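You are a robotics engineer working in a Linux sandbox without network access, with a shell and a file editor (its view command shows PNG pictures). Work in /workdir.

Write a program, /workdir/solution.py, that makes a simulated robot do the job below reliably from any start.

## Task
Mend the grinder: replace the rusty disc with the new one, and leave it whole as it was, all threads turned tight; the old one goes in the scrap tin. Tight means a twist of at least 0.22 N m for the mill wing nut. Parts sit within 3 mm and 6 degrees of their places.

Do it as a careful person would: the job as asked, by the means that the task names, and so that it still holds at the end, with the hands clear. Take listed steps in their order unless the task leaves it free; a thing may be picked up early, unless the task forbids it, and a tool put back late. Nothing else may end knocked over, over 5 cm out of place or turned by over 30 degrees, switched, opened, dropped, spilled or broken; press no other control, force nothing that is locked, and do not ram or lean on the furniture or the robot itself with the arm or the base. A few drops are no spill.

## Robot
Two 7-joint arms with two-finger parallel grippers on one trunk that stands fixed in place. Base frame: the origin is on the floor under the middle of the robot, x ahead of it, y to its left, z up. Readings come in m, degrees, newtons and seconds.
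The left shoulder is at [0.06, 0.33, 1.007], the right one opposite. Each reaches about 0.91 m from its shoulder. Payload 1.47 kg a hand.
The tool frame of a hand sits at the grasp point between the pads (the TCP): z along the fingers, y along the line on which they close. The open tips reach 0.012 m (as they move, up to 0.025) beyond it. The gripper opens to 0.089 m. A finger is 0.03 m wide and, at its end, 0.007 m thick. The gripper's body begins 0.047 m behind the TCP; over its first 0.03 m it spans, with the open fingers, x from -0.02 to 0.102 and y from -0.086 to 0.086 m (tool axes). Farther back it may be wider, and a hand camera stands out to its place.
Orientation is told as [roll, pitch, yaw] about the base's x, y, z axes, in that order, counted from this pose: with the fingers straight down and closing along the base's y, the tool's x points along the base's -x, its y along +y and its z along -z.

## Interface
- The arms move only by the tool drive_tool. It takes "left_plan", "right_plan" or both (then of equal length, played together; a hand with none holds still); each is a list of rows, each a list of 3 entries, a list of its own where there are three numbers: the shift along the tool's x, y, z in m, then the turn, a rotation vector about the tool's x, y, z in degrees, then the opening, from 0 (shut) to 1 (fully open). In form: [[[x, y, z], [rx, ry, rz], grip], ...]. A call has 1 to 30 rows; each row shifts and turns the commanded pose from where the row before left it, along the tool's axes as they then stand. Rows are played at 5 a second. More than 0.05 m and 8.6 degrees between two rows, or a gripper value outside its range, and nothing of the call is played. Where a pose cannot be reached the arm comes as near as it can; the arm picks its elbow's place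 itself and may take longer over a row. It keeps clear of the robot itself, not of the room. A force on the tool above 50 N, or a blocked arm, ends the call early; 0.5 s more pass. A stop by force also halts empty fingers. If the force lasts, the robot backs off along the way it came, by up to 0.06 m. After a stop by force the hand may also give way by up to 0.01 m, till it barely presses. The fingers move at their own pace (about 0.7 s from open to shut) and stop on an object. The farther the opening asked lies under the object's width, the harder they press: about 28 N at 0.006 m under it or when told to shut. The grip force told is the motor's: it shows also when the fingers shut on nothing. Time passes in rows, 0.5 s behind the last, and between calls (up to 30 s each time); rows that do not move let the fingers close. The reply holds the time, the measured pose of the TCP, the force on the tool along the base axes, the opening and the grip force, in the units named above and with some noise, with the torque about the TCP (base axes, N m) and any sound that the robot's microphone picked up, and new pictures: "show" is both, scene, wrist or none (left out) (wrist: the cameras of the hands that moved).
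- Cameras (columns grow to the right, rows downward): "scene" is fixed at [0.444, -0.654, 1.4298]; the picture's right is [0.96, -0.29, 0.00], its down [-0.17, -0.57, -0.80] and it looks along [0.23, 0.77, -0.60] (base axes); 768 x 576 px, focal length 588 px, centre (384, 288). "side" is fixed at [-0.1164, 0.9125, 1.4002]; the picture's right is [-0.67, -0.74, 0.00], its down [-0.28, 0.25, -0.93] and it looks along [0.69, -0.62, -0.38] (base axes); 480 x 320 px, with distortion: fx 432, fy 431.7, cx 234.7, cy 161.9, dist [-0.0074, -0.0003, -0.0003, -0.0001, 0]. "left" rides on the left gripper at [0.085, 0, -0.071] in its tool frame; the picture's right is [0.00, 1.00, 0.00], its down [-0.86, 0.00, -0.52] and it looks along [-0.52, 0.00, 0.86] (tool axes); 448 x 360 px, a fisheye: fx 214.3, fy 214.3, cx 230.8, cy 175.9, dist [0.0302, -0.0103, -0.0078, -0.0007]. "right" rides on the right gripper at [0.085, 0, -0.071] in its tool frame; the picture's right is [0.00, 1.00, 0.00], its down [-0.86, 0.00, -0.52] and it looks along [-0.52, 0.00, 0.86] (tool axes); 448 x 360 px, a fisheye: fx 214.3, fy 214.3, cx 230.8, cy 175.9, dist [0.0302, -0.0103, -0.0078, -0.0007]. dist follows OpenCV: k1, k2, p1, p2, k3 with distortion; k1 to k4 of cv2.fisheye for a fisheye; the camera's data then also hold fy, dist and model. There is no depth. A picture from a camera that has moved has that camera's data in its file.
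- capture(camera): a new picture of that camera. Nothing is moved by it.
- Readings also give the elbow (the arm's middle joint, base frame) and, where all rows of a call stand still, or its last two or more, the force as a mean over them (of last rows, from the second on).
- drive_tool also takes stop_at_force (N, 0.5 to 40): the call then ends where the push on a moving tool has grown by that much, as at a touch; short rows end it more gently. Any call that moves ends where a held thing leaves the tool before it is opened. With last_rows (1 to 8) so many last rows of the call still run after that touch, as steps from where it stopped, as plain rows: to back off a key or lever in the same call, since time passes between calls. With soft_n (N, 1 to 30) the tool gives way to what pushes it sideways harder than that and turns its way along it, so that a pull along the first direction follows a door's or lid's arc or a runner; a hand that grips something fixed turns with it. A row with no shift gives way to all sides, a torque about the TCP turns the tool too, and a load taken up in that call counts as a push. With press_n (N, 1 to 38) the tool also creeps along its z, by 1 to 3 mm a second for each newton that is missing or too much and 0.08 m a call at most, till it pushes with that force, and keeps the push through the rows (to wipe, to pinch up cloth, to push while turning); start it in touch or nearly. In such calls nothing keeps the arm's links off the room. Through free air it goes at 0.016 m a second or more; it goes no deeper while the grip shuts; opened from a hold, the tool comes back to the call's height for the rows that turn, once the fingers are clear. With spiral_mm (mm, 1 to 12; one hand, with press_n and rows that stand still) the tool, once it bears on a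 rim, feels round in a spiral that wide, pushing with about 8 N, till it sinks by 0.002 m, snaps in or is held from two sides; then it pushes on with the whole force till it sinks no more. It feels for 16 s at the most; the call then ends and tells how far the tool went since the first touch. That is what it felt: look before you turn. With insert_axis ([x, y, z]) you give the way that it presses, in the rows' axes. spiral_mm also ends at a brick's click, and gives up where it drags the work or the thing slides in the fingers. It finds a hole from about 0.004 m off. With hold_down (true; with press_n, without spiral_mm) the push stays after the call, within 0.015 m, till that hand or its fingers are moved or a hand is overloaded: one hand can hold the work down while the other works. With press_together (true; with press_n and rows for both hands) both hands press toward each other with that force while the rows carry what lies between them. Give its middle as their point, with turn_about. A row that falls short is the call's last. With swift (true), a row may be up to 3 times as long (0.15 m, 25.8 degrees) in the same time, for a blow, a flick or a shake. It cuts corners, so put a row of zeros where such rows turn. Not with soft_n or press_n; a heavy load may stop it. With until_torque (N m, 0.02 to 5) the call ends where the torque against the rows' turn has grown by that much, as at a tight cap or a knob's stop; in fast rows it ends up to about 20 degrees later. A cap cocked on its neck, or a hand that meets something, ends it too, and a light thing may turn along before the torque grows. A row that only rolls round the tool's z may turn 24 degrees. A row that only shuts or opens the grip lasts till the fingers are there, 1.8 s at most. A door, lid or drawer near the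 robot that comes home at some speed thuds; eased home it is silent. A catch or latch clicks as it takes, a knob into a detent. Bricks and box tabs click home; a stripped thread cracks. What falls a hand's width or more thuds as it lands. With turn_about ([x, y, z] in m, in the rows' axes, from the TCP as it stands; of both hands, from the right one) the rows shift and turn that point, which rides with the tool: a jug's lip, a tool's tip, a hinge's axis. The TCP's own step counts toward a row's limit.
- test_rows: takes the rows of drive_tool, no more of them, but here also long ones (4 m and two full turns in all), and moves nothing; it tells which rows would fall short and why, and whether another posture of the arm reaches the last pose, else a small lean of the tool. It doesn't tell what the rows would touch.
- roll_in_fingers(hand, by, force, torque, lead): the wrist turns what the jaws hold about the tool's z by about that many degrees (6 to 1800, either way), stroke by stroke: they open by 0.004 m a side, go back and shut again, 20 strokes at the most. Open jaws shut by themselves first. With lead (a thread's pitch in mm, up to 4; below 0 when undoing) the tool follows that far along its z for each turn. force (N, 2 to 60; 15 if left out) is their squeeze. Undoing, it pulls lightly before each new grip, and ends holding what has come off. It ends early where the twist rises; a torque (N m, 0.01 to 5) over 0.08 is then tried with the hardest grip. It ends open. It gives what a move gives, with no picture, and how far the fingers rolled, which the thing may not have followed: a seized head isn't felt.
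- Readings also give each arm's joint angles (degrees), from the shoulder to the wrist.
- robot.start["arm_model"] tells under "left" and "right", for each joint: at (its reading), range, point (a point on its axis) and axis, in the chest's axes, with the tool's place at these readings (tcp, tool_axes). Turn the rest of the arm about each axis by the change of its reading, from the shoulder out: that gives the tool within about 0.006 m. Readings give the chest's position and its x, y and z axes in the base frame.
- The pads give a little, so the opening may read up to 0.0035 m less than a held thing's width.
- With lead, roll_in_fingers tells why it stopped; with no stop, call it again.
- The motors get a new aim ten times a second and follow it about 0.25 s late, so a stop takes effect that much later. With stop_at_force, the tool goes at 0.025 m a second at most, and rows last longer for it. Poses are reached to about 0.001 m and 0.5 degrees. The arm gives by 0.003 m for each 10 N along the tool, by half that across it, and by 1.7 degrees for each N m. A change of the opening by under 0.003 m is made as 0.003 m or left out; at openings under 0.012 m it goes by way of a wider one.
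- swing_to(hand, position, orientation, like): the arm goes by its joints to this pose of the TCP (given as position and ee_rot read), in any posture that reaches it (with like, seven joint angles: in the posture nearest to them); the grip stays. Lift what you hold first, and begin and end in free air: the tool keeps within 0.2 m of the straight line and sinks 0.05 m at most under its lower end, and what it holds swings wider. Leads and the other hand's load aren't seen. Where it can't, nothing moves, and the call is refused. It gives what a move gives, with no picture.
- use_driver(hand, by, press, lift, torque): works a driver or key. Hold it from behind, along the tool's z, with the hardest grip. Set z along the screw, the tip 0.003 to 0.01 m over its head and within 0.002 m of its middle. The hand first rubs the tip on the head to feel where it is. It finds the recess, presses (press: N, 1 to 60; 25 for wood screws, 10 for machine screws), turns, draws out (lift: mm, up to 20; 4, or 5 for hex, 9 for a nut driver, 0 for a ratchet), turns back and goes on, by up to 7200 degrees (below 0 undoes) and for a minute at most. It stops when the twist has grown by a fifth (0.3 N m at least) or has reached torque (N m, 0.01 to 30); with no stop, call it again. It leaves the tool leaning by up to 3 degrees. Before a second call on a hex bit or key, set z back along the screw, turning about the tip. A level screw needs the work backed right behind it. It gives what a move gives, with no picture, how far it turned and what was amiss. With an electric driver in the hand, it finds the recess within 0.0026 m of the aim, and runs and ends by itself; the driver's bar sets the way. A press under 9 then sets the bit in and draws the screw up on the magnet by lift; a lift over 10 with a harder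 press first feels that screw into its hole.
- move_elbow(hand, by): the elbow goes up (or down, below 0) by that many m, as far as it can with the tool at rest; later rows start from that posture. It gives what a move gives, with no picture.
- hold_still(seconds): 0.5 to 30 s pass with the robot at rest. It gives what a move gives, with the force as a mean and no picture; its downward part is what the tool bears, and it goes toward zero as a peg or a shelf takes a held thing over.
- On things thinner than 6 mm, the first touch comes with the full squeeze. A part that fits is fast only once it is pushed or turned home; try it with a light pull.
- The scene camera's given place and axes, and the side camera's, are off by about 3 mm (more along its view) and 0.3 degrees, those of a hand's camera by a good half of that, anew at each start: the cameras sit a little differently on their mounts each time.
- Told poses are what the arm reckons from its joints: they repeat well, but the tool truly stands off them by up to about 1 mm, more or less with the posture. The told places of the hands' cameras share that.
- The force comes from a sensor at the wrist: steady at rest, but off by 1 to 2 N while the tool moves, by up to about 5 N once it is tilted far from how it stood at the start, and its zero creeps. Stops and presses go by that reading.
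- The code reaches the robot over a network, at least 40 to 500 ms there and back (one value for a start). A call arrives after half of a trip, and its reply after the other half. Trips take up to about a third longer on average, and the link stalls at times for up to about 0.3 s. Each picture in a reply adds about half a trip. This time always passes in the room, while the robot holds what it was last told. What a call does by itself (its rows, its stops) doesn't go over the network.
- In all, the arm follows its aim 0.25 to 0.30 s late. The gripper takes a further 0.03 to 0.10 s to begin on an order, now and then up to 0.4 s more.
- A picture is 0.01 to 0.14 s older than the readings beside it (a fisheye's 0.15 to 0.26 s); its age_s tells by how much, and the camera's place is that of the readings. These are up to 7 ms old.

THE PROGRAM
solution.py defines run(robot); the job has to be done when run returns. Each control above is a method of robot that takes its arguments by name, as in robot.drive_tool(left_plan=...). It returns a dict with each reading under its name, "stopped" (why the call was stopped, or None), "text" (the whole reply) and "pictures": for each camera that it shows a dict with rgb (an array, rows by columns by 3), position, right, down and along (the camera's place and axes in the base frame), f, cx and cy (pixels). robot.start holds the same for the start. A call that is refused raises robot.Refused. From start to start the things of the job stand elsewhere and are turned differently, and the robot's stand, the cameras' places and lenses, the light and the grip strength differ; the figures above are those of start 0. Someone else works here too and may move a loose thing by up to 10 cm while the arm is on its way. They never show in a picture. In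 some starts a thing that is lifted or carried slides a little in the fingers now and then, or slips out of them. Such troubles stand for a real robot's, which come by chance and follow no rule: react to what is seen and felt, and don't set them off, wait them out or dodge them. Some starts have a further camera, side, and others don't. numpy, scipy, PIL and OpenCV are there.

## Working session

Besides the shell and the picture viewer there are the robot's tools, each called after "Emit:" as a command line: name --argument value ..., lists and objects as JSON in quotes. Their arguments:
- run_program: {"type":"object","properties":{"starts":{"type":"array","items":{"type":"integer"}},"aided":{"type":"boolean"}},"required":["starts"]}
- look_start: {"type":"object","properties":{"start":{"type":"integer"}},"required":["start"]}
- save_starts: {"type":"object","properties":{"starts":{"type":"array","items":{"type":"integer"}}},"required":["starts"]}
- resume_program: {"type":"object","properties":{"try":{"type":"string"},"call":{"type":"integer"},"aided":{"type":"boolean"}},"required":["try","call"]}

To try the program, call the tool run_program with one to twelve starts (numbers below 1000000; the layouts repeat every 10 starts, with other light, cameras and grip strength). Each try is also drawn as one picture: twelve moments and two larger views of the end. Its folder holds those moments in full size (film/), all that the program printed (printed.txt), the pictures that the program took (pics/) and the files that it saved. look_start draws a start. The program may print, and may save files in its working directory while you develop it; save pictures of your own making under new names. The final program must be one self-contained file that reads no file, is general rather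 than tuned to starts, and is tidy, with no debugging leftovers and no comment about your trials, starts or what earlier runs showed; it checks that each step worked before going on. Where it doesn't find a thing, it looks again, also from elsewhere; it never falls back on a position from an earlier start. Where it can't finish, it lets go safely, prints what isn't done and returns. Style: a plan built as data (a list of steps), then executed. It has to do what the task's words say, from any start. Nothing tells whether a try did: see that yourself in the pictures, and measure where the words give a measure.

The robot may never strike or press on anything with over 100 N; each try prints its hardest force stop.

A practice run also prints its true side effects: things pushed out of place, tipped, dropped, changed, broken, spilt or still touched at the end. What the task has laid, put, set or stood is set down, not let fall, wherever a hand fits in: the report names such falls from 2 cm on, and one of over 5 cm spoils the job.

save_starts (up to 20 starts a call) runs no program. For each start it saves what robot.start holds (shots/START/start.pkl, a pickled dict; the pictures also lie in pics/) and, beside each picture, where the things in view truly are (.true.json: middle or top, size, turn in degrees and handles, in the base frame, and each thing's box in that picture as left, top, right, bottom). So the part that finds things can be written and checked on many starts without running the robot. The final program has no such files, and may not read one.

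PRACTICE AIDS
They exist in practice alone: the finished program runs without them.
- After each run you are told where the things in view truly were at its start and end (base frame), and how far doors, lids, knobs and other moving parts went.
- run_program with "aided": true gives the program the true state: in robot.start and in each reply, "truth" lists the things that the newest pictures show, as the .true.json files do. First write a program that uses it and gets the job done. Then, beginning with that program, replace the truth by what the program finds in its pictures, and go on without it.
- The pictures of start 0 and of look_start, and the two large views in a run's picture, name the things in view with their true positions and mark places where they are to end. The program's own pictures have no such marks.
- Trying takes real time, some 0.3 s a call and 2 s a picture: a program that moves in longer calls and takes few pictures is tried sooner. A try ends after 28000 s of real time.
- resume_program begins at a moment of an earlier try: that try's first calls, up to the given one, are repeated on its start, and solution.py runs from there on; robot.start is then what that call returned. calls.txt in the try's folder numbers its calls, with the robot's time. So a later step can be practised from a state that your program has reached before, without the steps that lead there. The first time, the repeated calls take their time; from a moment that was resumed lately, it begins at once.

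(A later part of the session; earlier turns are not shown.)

```bash
cd /workdir/dev; wc -l src/*.py hooks.py; cat build.sh; cat src/a.py src/b.py
```

```text
   77 src/a.py
  143 src/b.py
  194 src/c.py
  140 src/d.py
  587 src/e.py
   72 hooks.py
 1213 total
#!/bin/bash
# build.sh [extra files...]  (no argument "final": with the dev hooks)
cd /workdir/dev; cat src/a.py src/b.py src/c.py src/d.py src/e.py > sol.py
if [ "$1" = final ]; then cp sol.py ../solution.py; else cat sol.py hooks.py "$@" > ../solution.py; fi
python -m py_compile ../solution.py && wc -l sol.py
"""Mend the corn grinder: swap its rusty disc for the new one and put the old one in the scrap tin.

Things are found by their colour in the hand cameras, then measured by fitting models of their edges.
The job is the list PLAN at the end of this file. Lengths are in m (shapes in mm), angles in degrees.
"""
from dataclasses import dataclass

import cv2
import numpy as np
from scipy.spatial import cKDTree
from scipy.spatial.transform import Rotation

MM = 0.001
UP = np.array([0.0, 0.0, 1.0])


class Setback(Exception):
    """A step didn't work this time."""


# ---------------------------------------------------------------- geometry

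def turn(rotvec):
    return Rotation.from_rotvec(np.asarray(rotvec, float), degrees=True).as_matrix()


def norm(v):
    return np.linalg.norm(v, axis=-1)


def unit(v):
    return v / np.maximum(norm(v), 1e-12)[..., None]


def bearing(v):
    return float(np.degrees(np.arctan2(v[1], v[0])))


def wrap(angle, period=360.0):
    return (angle + period / 2) % period - period / 2


def grid(radius, step):
    """Level offsets that fill a circle."""
    line = step * np.arange(-int(radius / step), int(radius / step) + 1)
    offsets = np.stack(np.meshgrid(line, line, 0.0), -1).reshape(-1, 3)
    return offsets[norm(offsets) <= radius]


class Pose:
    """A rigid placement; a * b puts b into a's frame."""

    def __init__(self, p=(0, 0, 0), R=None, yaw=0.0):
        self.p = np.array(p, float)
        self.R = turn([0, 0, yaw]) if R is None else R

    def __mul__(self, other):
        return Pose(self.put(other.p), self.R @ other.R)

    def inverse(self):
        return Pose(-self.R.T @ self.p, self.R.T)

    def put(self, points):
        return np.asarray(points, float) @ self.R.T + self.p

    def moved(self, shift=(0, 0, 0), rotvec=(0, 0, 0)):
        return Pose(self.p + shift, turn(rotvec) @ self.R)

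    @property
    def yaw(self):
        return bearing(self.R[:, 0])

    @property
    def tilt(self):
        return float(np.degrees(np.arccos(np.clip(self.R[2, 2], -1, 1))))


# ---------------------------------------------------------------- shapes (mm)

def circle(r, z, x=0.0, n=32):
    a = 2 * np.pi * (np.arange(n) + 0.5) / n
    return np.stack([x + r * np.cos(a), r * np.sin(a), np.full(n, float(z))], 1)


def hexagon(flats, z):
    return circle(flats / np.sqrt(3), z, n=6)


def box(x0, x1, y0, y1, z0, z1):
    return [np.array([[x0, y0, z], [x1, y0, z], [x1, y1, z], [x0, y1, z]], float) for z in (z0, z1)]


def along(a, b, spacing):
    n = max(1, round(norm(b - a) / spacing))
    return a + np.outer((np.arange(n) + 0.5) / n, b - a)


class Shape:
    """Convex solids, with points on those of their edges that show well in a picture."""

    def __init__(self, spacing=1.5):
        self.spacing = spacing * MM
        self.solids, self.hulls = [], []
        self.edges = np.zeros((0, 13))  # point, direction, the normals of its two faces, whether a crease counts
        self.points = np.zeros((0, 3))

    def edge(self, a, b, normal1, normal2, crease):
        points = along(a, b, self.spacing)
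        rest = np.tile(np.r_[unit(b - a), normal1, normal2, crease], (len(points), 1))
        self.edges = np.vstack([self.edges, np.hstack([points, rest])])

    def solid(self, low, high, show=""):
        """Add the hull of two outlines. show: t, b, s for the contour of top, bottom, sides; T, S for creases too."""
        low, high = low * MM, high * MM
        low2, high2 = np.roll(low, -1, 0), np.roll(high, -1, 0)
        up = unit(high.mean(0) - low.mean(0))
        sides = unit(np.cross(low2 - low, high - low))
        sides *= np.sign(((low - low.mean(0)) * sides).sum(1))[:, None]
        self.solids.append((np.vstack([sides, up, -up]), np.r_[(sides * low).sum(1), up @ high[0], -up @ low[0]]))
        self.hulls.append(np.vstack([low, high]))
        for i, side in enumerate(sides):
            if "t" in show.lower():
                self.edge(high[i], high2[i], side, up, "T" in show)
            if "b" in show:
                self.edge(low[i], low2[i], side, -up, False)
            if "s" in show.lower():
                self.edge(low[i], high[i], side, sides[i - 1], "S" in show)
        lines = zip([*low, *high, *low], [*low2, *high2, *high])
        points = np.vstack([self.points, low, high, *(along(a, b, 8 * MM) for a, b in lines)])
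        self.points = points[np.unique(np.round(points / (6 * MM)), axis=0, return_index=True)[1]]
        return self

    def hole(self, outline):
        """Add the rim of a hole in an upward face."""
        for a, b in zip(outline * MM, np.roll(outline, -1, 0) * MM):
            self.edge(a, b, UP, UP, True)
        return self

    def hides(self, points, eye):
        """Which of the points this shape hides from the eye (both in its own frame)."""
        hidden = np.zeros(len(points), bool)
        for normals, offsets in self.solids:
            start = points @ normals.T - offsets + 0.3 * MM
            slope = (eye - points) @ normals.T
            cross = -start / np.where(slope == 0, 1e-12, slope)
            hidden |= np.where(slope < 0, cross, 0).max(1) < np.where(slope >= 0, cross, 1).min(1)
        return hidden

    def gap(self, points):
        """About how near the points (in its own frame) come to this shape; below 0 inside it."""
        return min((points @ normals.T - offsets).max(1).min() for normals, offsets in self.solids)


STUD_X = 66
STUD_TOP = 142
KNOB_TOP = 152


def body_shape():
    s = Shape()
    s.solid(circle(27, 0), circle(27, 64))
    s.solid(circle(47.9, 64, n=48), circle(47.9, 67.8, n=48), "T")
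    s.solid(circle(44, 70, n=48), circle(44, 79, n=48), "T")
    s.solid(hexagon(12, 79), hexagon(12, 105)).solid(hexagon(12, 105), hexagon(9.8, 106), "T")
    s.solid(*box(-70, 70, -12, 12, 58, 68))
    for x in (-STUD_X, STUD_X):
        s.solid(circle(10.7, 68, x), circle(9, 118, x), "Ts")
        s.solid(circle(4.1, 118, x, 24), circle(4.1, STUD_TOP - 1, x, 24), "s")
        s.solid(circle(4.1, STUD_TOP - 1, x, 24), circle(3.1, STUD_TOP, x, 24), "T")
    hopper = [circle(r, y, n=40)[:, [0, 2, 1]] + [0, 0, 36.8] for r, y in ((22.8, 30), (36.7, 97))]
    s.solid(*hopper, "ts")
    s.solid(*box(-33.5, 33.5, -82.5, -73.7, 0, 55.8), "T")
    s.solid(*box(-11, 11, -124, -27, 0, 20))
    return s.solid(*box(-10.6, 10.6, -131.6, -119.4, 0, 45.7), "T")


def disc_shape():
    s = Shape()
    s.solid(circle(44, 0, n=48), circle(44, 5.3, n=48), "tb").solid(circle(44, 5.3), circle(17, 9))
    return s.solid(hexagon(28, 9), hexagon(28, 21), "TS").hole(hexagon(12.7, 21))


def cup_shape():
    return Shape(1.0).solid(circle(13, 0), circle(13, 13.5), "tbs").solid(circle(13, 13.5), circle(10.8, 16), "t")


def yoke_shape():
    s = Shape()
    s.solid(*box(-79, 79, -12, 12, 0, 7.2), "tbs").solid(circle(11, 8), circle(10, 18))
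    s.solid(circle(8.6, 22), circle(8.6, 32.2), "ts").solid(circle(8.6, 32.2), circle(7.2, 34), "t")
    return s.hole(circle(4.5, 7.2, -STUD_X, 24)).hole(circle(4.5, 7.2, STUD_X, 24))


def nut_shape():
    s = Shape(1.0)
    s.solid(circle(8.2, 0), circle(8.6, 11.7), "Ts").hole(circle(4.2, 11.7, n=24))
    wing = np.array([[8, 0, 2], [13.1, 0, 4.6], [18.5, 0, 11.8], [18.5, 0, 19.8], [16.2, 0, 21.6], [12, 0, 20.8],
                     [8, 0, 13.1]])
    for side in (-1, 1):
        s.solid(wing * [side, 1, 1] - [0, 2, 0], wing * [side, 1, 1] + [0, 2, 0], "tbs")
    return s


def tip_length(width):
    """How far the finger tips stand beyond the TCP at this opening."""
    return MM * np.interp(width / MM, [0, 17, 35, 45, 55, 70, 89], [24.2, 24.9, 24.4, 23.4, 21.8, 18.3, 12.1])


def hand_shape(width, with_camera=False):
    s, half, tip = Shape(), width / MM / 2, tip_length(width) / MM
    for side in (-1, 1):
        for x, inner, outer, back, front in ((16, -0.3, 8.5, -45, 0.5), (18, 4, 15, -45, -16), (20, 2, 38, -95, -36)):
            s.solid(*box(-x, x, side * (half + inner), side * (half + outer), tip + back, tip + front))
    s.solid(*box(-40, 40, -half - 42, half + 42, -200, -47))
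    return s.solid(*box(40, 102, -40, 40, -200, -47)) if with_camera else s


BODY, DISC, CUP, YOKE, NUT = body_shape(), disc_shape(), cup_shape(), yoke_shape(), nut_shape()
```

```bash
cd /workdir/dev; cat src/c.py src/d.py
```

```text
# ---------------------------------------------------------------- pictures

# log(red / green) and log(green / blue) of each material, counted from the gripper's white housing.
TINTS = {"wood": (0.20, 0.38), "dark wood": (0.29, 0.38), "tiles": (0.33, 0.55), "red": (0.85, 0.12),
         "rust": (0.44, 0.28), "steel": (0.02, 0.04), "brass": (0.25, 0.80), "blue": (-0.22, -0.19)}


class View:
    """A picture of a hand camera. mount corrects the camera's told place, in the tool's axes (mm, degrees)."""

    def __init__(self, picture, told, tool, width, mount):
        self.picture, self.told, self.tool, self.mount = picture, told, tool, mount
        self.hand = hand_shape(width)
        rgb = picture["rgb"].astype(np.float32)
        self.size = np.array(rgb.shape[1::-1])
        r, g, b = cv2.split(cv2.GaussianBlur(rgb, (0, 0), 0.6) * np.float32(100 / rgb.mean()))
        self.colour = cv2.merge([(r + g + b) / 6, r - g, g - b])
        tint = -np.diff(np.log(cv2.GaussianBlur(rgb, (0, 0), 1.0) + 6), axis=2)
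        middle = self.size[0] // 2
        self.tint = tint - np.median(tint[-22:-4, middle - 35:middle + 35], (0, 1))

    @property
    def camera(self):
        return self.told.moved(self.tool.R @ self.mount[:3] * MM, self.tool.R @ self.mount[3:])

    def bend(self, angle):
        return angle * np.polyval([*self.picture["dist"][3::-1], 1], np.minimum(angle, 1.3) ** 2)

    def project(self, points):
        camera, pic = self.camera, self.picture
        d = (points - camera.p) @ camera.R
        radius = self.bend(np.arctan2(norm(d[..., :2]), d[..., 2]))
        return unit(d[..., :2]) * radius[..., None] * (pic["f"], pic["fy"]) + (pic["cx"], pic["cy"])

    def on_level(self, pixels, z):
        """Where the rays of these pixels meet the level z."""
        camera, pic = self.camera, self.picture
        d = (pixels - (pic["cx"], pic["cy"])) / (pic["f"], pic["fy"])
        angles = np.linspace(0, 1.5, 150)
        angle = np.interp(norm(d), self.bend(angles), angles)[:, None]
        rays = np.hstack([unit(d) * np.sin(angle), np.cos(angle)]) @ camera.R.T
        return camera.p + rays * (z - camera.p[2]) / np.minimum(rays[:, 2:], -0.05)

    def inside(self, pixels):
        return ((pixels > 6) & (pixels < self.size - 6)).all(-1) & (norm(pixels - self.size / 2) < self.size[0] / 2)

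    @staticmethod
    def sample(image, pixels):
        return cv2.remap(image, pixels.astype(np.float32), None, cv2.INTER_LINEAR, borderMode=cv2.BORDER_REPLICATE)

    def free_of(self, solids):
        """Mask of the pixels that neither the hand nor the solids [(shape, pose)] cover."""
        mask = self.inside(np.indices(self.size).T).astype(np.uint8, order="C")
        for shape, pose in ((self.hand, self.tool), *solids):
            for hull in shape.hulls:
                cv2.fillConvexPoly(mask, cv2.convexHull(self.project(pose.put(hull)).round().astype(np.int32)), 0)
        return cv2.erode(mask, np.ones((5, 5), np.uint8)) > 0

    def patches(self, material, z, others=(), thin=3, bridge=3):
        """Patches of a material's tint, taken to lie at the level z: [(pose, length, width)], largest first.

        Streaks under thin pixels wide are dropped, and gaps of up to bridge pixels are closed.
        """
        labels = norm(self.tint[:, :, None] - np.array(list(TINTS.values()))).argmin(2)
        mask = ((labels == list(TINTS).index(material)) & self.free_of(others)).astype(np.uint8)
        mask = cv2.morphologyEx(mask, cv2.MORPH_OPEN, np.ones((thin, thin), np.uint8))
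        mask = cv2.morphologyEx(mask, cv2.MORPH_CLOSE, np.ones((bridge, bridge), np.uint8))
        found = []
        outlines = cv2.findContours(mask, cv2.RETR_EXTERNAL, cv2.CHAIN_APPROX_NONE)[0]
        for outline in sorted(outlines, key=cv2.contourArea, reverse=True):
            if cv2.contourArea(outline) >= 12:
                centre, (a, b), yaw = cv2.minAreaRect(self.on_level(outline[:, 0], z)[:, :2].astype(np.float32))
                found.append((Pose((*centre, z), yaw=yaw if a > b else yaw + 90), max(a, b), min(a, b)))
        return found

    def edges(self, shape, pose, others=()):
        """The shape's edge points that show here: their indices, and their normals in the picture."""
        eye, e = self.camera.p, shape.edges
        sight = pose.inverse().put(eye) - e[:, :3]
        front1, front2 = (sight * e[:, 6:9]).sum(1) > 0, (sight * e[:, 9:12]).sum(1) > 0
        index = np.flatnonzero((front1 != front2) | (front1 & (e[:, 12] > 0)))
        points = pose.put(e[index, :3])
        pixels = self.project(points)
        tangent = self.project(points + MM * e[index, 3:6] @ pose.R.T) - pixels
        seen = self.inside(pixels) & (norm(tangent) > 0.12)
        for solid, at in ((shape, pose), (self.hand, self.tool), *others):
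            back = at.inverse()
            seen[seen] = ~solid.hides(back.put(points[seen]), back.put(eye))
        return index[seen], unit(tangent[seen, ::-1] * (1, -1))

    def nearest_edge(self, pixels, normals, reach):
        """The best colour edge within reach (pixels) along each normal: its place and its strength."""
        steps = np.arange(-reach - 1.5, reach + 1.51, 0.5)
        across = pixels[:, None] + steps[:, None] * normals[:, None]
        tangent = (normals[:, ::-1] * (1, -1))[:, None]
        profile = sum(self.sample(self.colour, across + k * tangent) for k in (-1, 0, 1)) / 3
        slope = norm(profile[:, 4:] - profile[:, :-4])
        left, mid, right, steps = slope[:, :-2], slope[:, 1:-1], slope[:, 2:], steps[3:-3]
        worth = np.where((mid >= left) & (mid > right), mid * np.exp(-(steps / reach) ** 2), 0)
        best = (np.arange(len(pixels)), worth.argmax(1))
        peak = np.maximum(2 * mid[best] - left[best] - right[best], 1e-6)
        offset = steps[best[1]] + np.clip(0.25 * (right[best] - left[best]) / peak, -0.25, 0.25)
        return pixels + offset[:, None] * normals, np.where(worth[best] > 0, mid[best], 0)

    def match(self, shape, poses, shifts, others=()):
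        """Of all these poses with all these shifts, the one whose edges show best."""
        best, best_score = poses[0], 0.0
        for pose in poses:
            index, normals = self.edges(shape, pose, others)
            if len(index) >= 10:
                stride = 1 + len(index) // 160
                index, normals = index[::stride], normals[::stride]
                pixels = self.project(pose.put(shape.edges[index, :3]) + shifts[:, None])
                slope = norm(self.sample(self.colour, pixels + normals) - self.sample(self.colour, pixels - normals))
                scores = (slope / (slope + 12)).sum(1) / (len(index) + 8)
                if scores.max() > best_score:
                    best, best_score = pose.moved(shifts[scores.argmax()]), scores.max()
        return best


# How far a fit may move a pose or the camera's mount: x, y, z in mm, then the turns about them; 0 holds it.
LEVEL = (20, 20, 0, 0, 0, 20)
ANY_HEIGHT = (20, 20, 20, 0, 0, 20)
RIGID = (0, 0, 0, 0, 0, 0)
MOUNT_PLAY = (2, 2, 0, 0.2, 0.2, 0.2)


def fit(views, shapes, pose, play=LEVEL, others=(), reaches=(4, 3, 2, 2), mount_play=RIGID, axes=np.eye(3)):
    """Move a pose till the edges of the shapes [(shape, place in that pose)] lie on those in the views.

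    Gives the pose and the share of its edge points that were met. The camera's mount is corrected in place.
    """
    spread = np.array([*play, *mount_play], float)
    free = np.flatnonzero(spread)
    mount, first_mount = views[0].mount, views[0].mount.copy()
    x, share = np.zeros(12), 0.0

    def place(x):
        mount[:] = first_mount + x[6:]
        return pose.moved(axes @ x[:3] * MM, axes @ x[3:6])

    def misfit(x):
        now = place(x)
        return np.concatenate([((v.project(now.put(p)) - goal) * n).sum(1) for v, p, n, goal, _ in found])

    for reach in reaches:
        now, found = place(x), []
        solids = [(shape, now * at) for shape, at in shapes]
        for view in views:
            for k, (shape, at) in enumerate(shapes):
                index, normals = view.edges(*solids[k], [*solids[:k], *solids[k + 1:], *others])
                if len(index):
                    points = at.put(shape.edges[index, :3])
                    goal, strength = view.nearest_edge(view.project(now.put(points)), normals, reach)
                    found.append((view, points, normals, goal, strength))
        if sum(len(f[1]) for f in found) < 15:
            return place(0 * x), 0.0
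        strength = np.concatenate([f[4] for f in found])
        trust = 0.3 * strength ** 2 / (strength ** 2 + 10 ** 2)
        error = misfit(x)
        slopes = np.stack([(misfit(x + 0.05 * np.eye(12)[i]) - error) / 0.05 for i in free], 1)
        step = np.zeros(len(free))
        for _ in range(8):
            weight = trust / (1 + ((error + slopes @ step) / (0.3 * reach)) ** 2) ** 2
            normal = slopes.T @ (weight[:, None] * slopes) + np.diag(spread[free] ** -2.0)
            step = -np.linalg.solve(normal, slopes.T @ (weight * error) + x[free] / spread[free] ** 2)
        x[free] += step
        share = float(np.mean((np.abs(error + slopes @ step) < 1) & (strength > 5)))
    return place(x), share


def fit_one(view, shape, pose, play=LEVEL, others=(), **options):
    return fit([view], [(shape, Pose())], pose, play, others, **options)


def turned(pose, angles):
    return [pose.moved(rotvec=(0, 0, angle)) for angle in angles]


def board_outline(view, grinder, others):
    """The outline of the pale board that the grinder stands on."""
    pixels = np.indices(view.size).T
    distance = norm(view.on_level(pixels.reshape(-1, 2), grinder.p[2]) - grinder.p).reshape(pixels.shape[:2])
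    red, yellow = cv2.split(cv2.GaussianBlur(view.tint, (0, 0), 1.5))
    wood = view.free_of(others) & (yellow > 0.2) & (yellow < 0.55) & (distance < 0.7)
    hue, around = red / np.maximum(yellow, 0.2), wood & (distance < 0.14)
    pale = (wood & (hue < np.median(hue[around]) + 0.1)).astype(np.uint8)
    count, labels = cv2.connectedComponents(cv2.morphologyEx(pale, cv2.MORPH_OPEN, np.ones((9, 9), np.uint8)))
    touching = np.flatnonzero(np.bincount(labels[around], minlength=count)[1:] > 0.1 * around.sum()) + 1
    if not len(touching):
        return None
    return cv2.convexHull(view.on_level(pixels[np.isin(labels, touching)], grinder.p[2])[:, :2].astype(np.float32))


# ---------------------------------------------------------------- arms

# A stance is [x, y, z, yaw, lean x, lean y] of a tool. Its yaw runs on past 180; the lean is where the fingers point.
FINGERS_DOWN = np.diag([-1.0, 1.0, -1.0])
FULL_OPENING = 0.089


def stance(p, yaw, lean=(0, 0)):
    return np.array([*p, yaw, *lean], float)


def raised(s, height, yaw=0.0):
    return s + [0, 0, height, yaw, 0, 0]


def pose_of(s):
    return Pose(s[:3], turn([s[5], -s[4], 0]) @ turn([0, 0, s[3]]) @ FINGERS_DOWN)


def stance_of(pose, near_yaw):
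    fingers = pose.R[:, 2]
    lean = unit(fingers[:2]) * np.degrees(np.arctan2(norm(fingers[:2]), -fingers[2]))
    yaw = bearing((turn([-lean[1], lean[0], 0]) @ pose.R @ FINGERS_DOWN)[:, 0])
    return stance(pose.p, near_yaw + wrap(yaw - near_yaw), lean)


def camera_of(picture):
    return Pose(picture["position"], np.stack([picture[k] for k in ("right", "down", "along")], 1))


class Arm:
    """One arm with its gripper and camera. Rows count from the commanded stance, so that is kept as aim."""

    def __init__(self, robot, hand):
        self.robot, self.hand = robot, hand
        self.side = 1 if hand == "left" else -1
        self.shoulder = np.array(robot.start["chest position"]) + (0.06, 0.33 * self.side, 0)
        self.read(robot.start)
        self.aim, self.opening = self.now.copy(), self.width
        self.tool_in_camera = camera_of(robot.start["pictures"][hand]).inverse() * self.tool
        self.mount = np.zeros(6)
        self.load, self.held = None, None  # the part in the jaws, and its pose in the tool's frame

    def read(self, reply):
        def reading(name):
            return np.array(reply[f"{self.hand}_{name}"], float)

        rotation = Rotation.from_euler("xyz", reading("ee_rot"), degrees=True).as_matrix()
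        self.tool = Pose(reading("position"), rotation @ FINGERS_DOWN)
        self.width, self.force, self.twist = float(reading("width")), reading("wrist_force"), reading("wrist_torque")[2]
        roll = self.side * reading("joint angles")[6]
        self.now = stance_of(self.tool, 180 * self.side + roll)
        self.yaw_range = self.now[3] - roll + np.array([-168, 168])

    def look(self):
        picture = self.robot.capture(camera=self.hand)["pictures"][self.hand]
        told = camera_of(picture)
        return View(picture, told, told * self.tool_in_camera, self.width, self.mount)

    def outward(self, p):
        return unit(p[:2] - self.shoulder[:2])

    def easy_yaw(self, p):
        """The yaw at this place that leaves the wrist about in the middle of its range."""
        return 180 * self.side + bearing(self.outward(p))

    def spare_reach(self, s):
        """How much farther out the tool could go, with a margin."""
        wrist = s[:3] - 0.247 * pose_of(s).R[:, 2] - self.shoulder
        return np.sqrt(max(0.6488 ** 2 - wrist[2] ** 2, 0)) + 0.068 - norm(wrist[:2])

    def leaned(self, s, direction=None):
        """The stance, leaned outward (or that way) just enough to be in reach."""
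        step = np.r_[0, 0, 0, 0, self.outward(s) if direction is None else direction]
        return next((s + k * step for k in range(60) if self.spare_reach(s + k * step) >= 0), s + 60 * step)

    def drawn_in(self, s):
        """The stance, moved toward the shoulder just enough to be in reach."""
        return s + np.r_[min(self.spare_reach(s), 0) * self.outward(s), 0, 0, 0, 0]

    def play(self, way, **options):
        """Drive through these stances, one to a row. Tells whether the move was stopped."""
        for first in range(0, len(way), 30):
            rows, last = [], pose_of(self.aim)
            for self.aim in way[first:first + 30]:
                step, last = last.inverse() * pose_of(self.aim), pose_of(self.aim)
                rows.append([step.p.tolist(), Rotation.from_matrix(step.R).as_rotvec(degrees=True).tolist(),
                             min(self.opening / FULL_OPENING, 1.0)])
            reply = self.robot.drive_tool(**{self.hand + "_plan": rows}, **options)
            self.read(reply)
            stopped = bool(reply["stopped"])
            short = norm(self.now[:3] - self.aim[:3]) > 7 * MM or norm(self.now[3:] - self.aim[3:]) > 5
            if stopped or short or "press_n" in options:
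                self.aim = self.now.copy()
            if self.load and self.width < self.load.width / 2:
                part, self.load = self.load, None
                part.pose, part.mounted = self.tool * self.held, False
                raise Setback(f"the {part.name} slipped out of the fingers")
            if stopped:
                return True
            if short and "press_n" not in options:
                raise Setback(f"the {self.hand} arm fell short of its aim")
        return False

    def line(self, goal, start=None, step=0.035, angle=8.0):
        start = self.aim if start is None else start
        change = goal - start
        count = int(np.ceil(max(norm(change[:3]) / step, norm(change[3:]) / angle, 1e-9)))
        return [start + change * (k + 1) / count for k in range(count)]

    def go(self, *goals):
        """Move through free air by way of these stances; long turns are made on the spot."""
        way = [self.aim]
        for goal in goals:
            if abs(goal[3] - way[-1][3]) > 60:
                way += self.line(raised(way[-1], 0, goal[3] - way[-1][3]), way[-1], angle=22.5)
            way += self.line(goal, way[-1])
        if self.play(way[1:] + way[-1:]):
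            raise Setback(f"the {self.hand} arm met something on its way")
        self.aim = self.aim + 0.4 * (self.now - self.aim)

    def settle(self, goal):
        """Go to a stance in free air and work off what the arm misses it by."""
        self.go(goal)
        for _ in range(3):
            miss = goal - self.now
            if norm(miss[:2]) < 0.2 * MM and abs(miss[3]) < 0.3:
                break
            self.play([self.aim + miss] * 2)
        self.aim = self.now.copy()

    def feel(self, goal, force, step=0.004):
        """Move slowly toward a stance; tells whether a touch ended the move."""
        return self.play(self.line(goal, step=step), stop_at_force=force)

    def jaws(self, opening):
        self.opening = opening
        self.play([self.aim])
```

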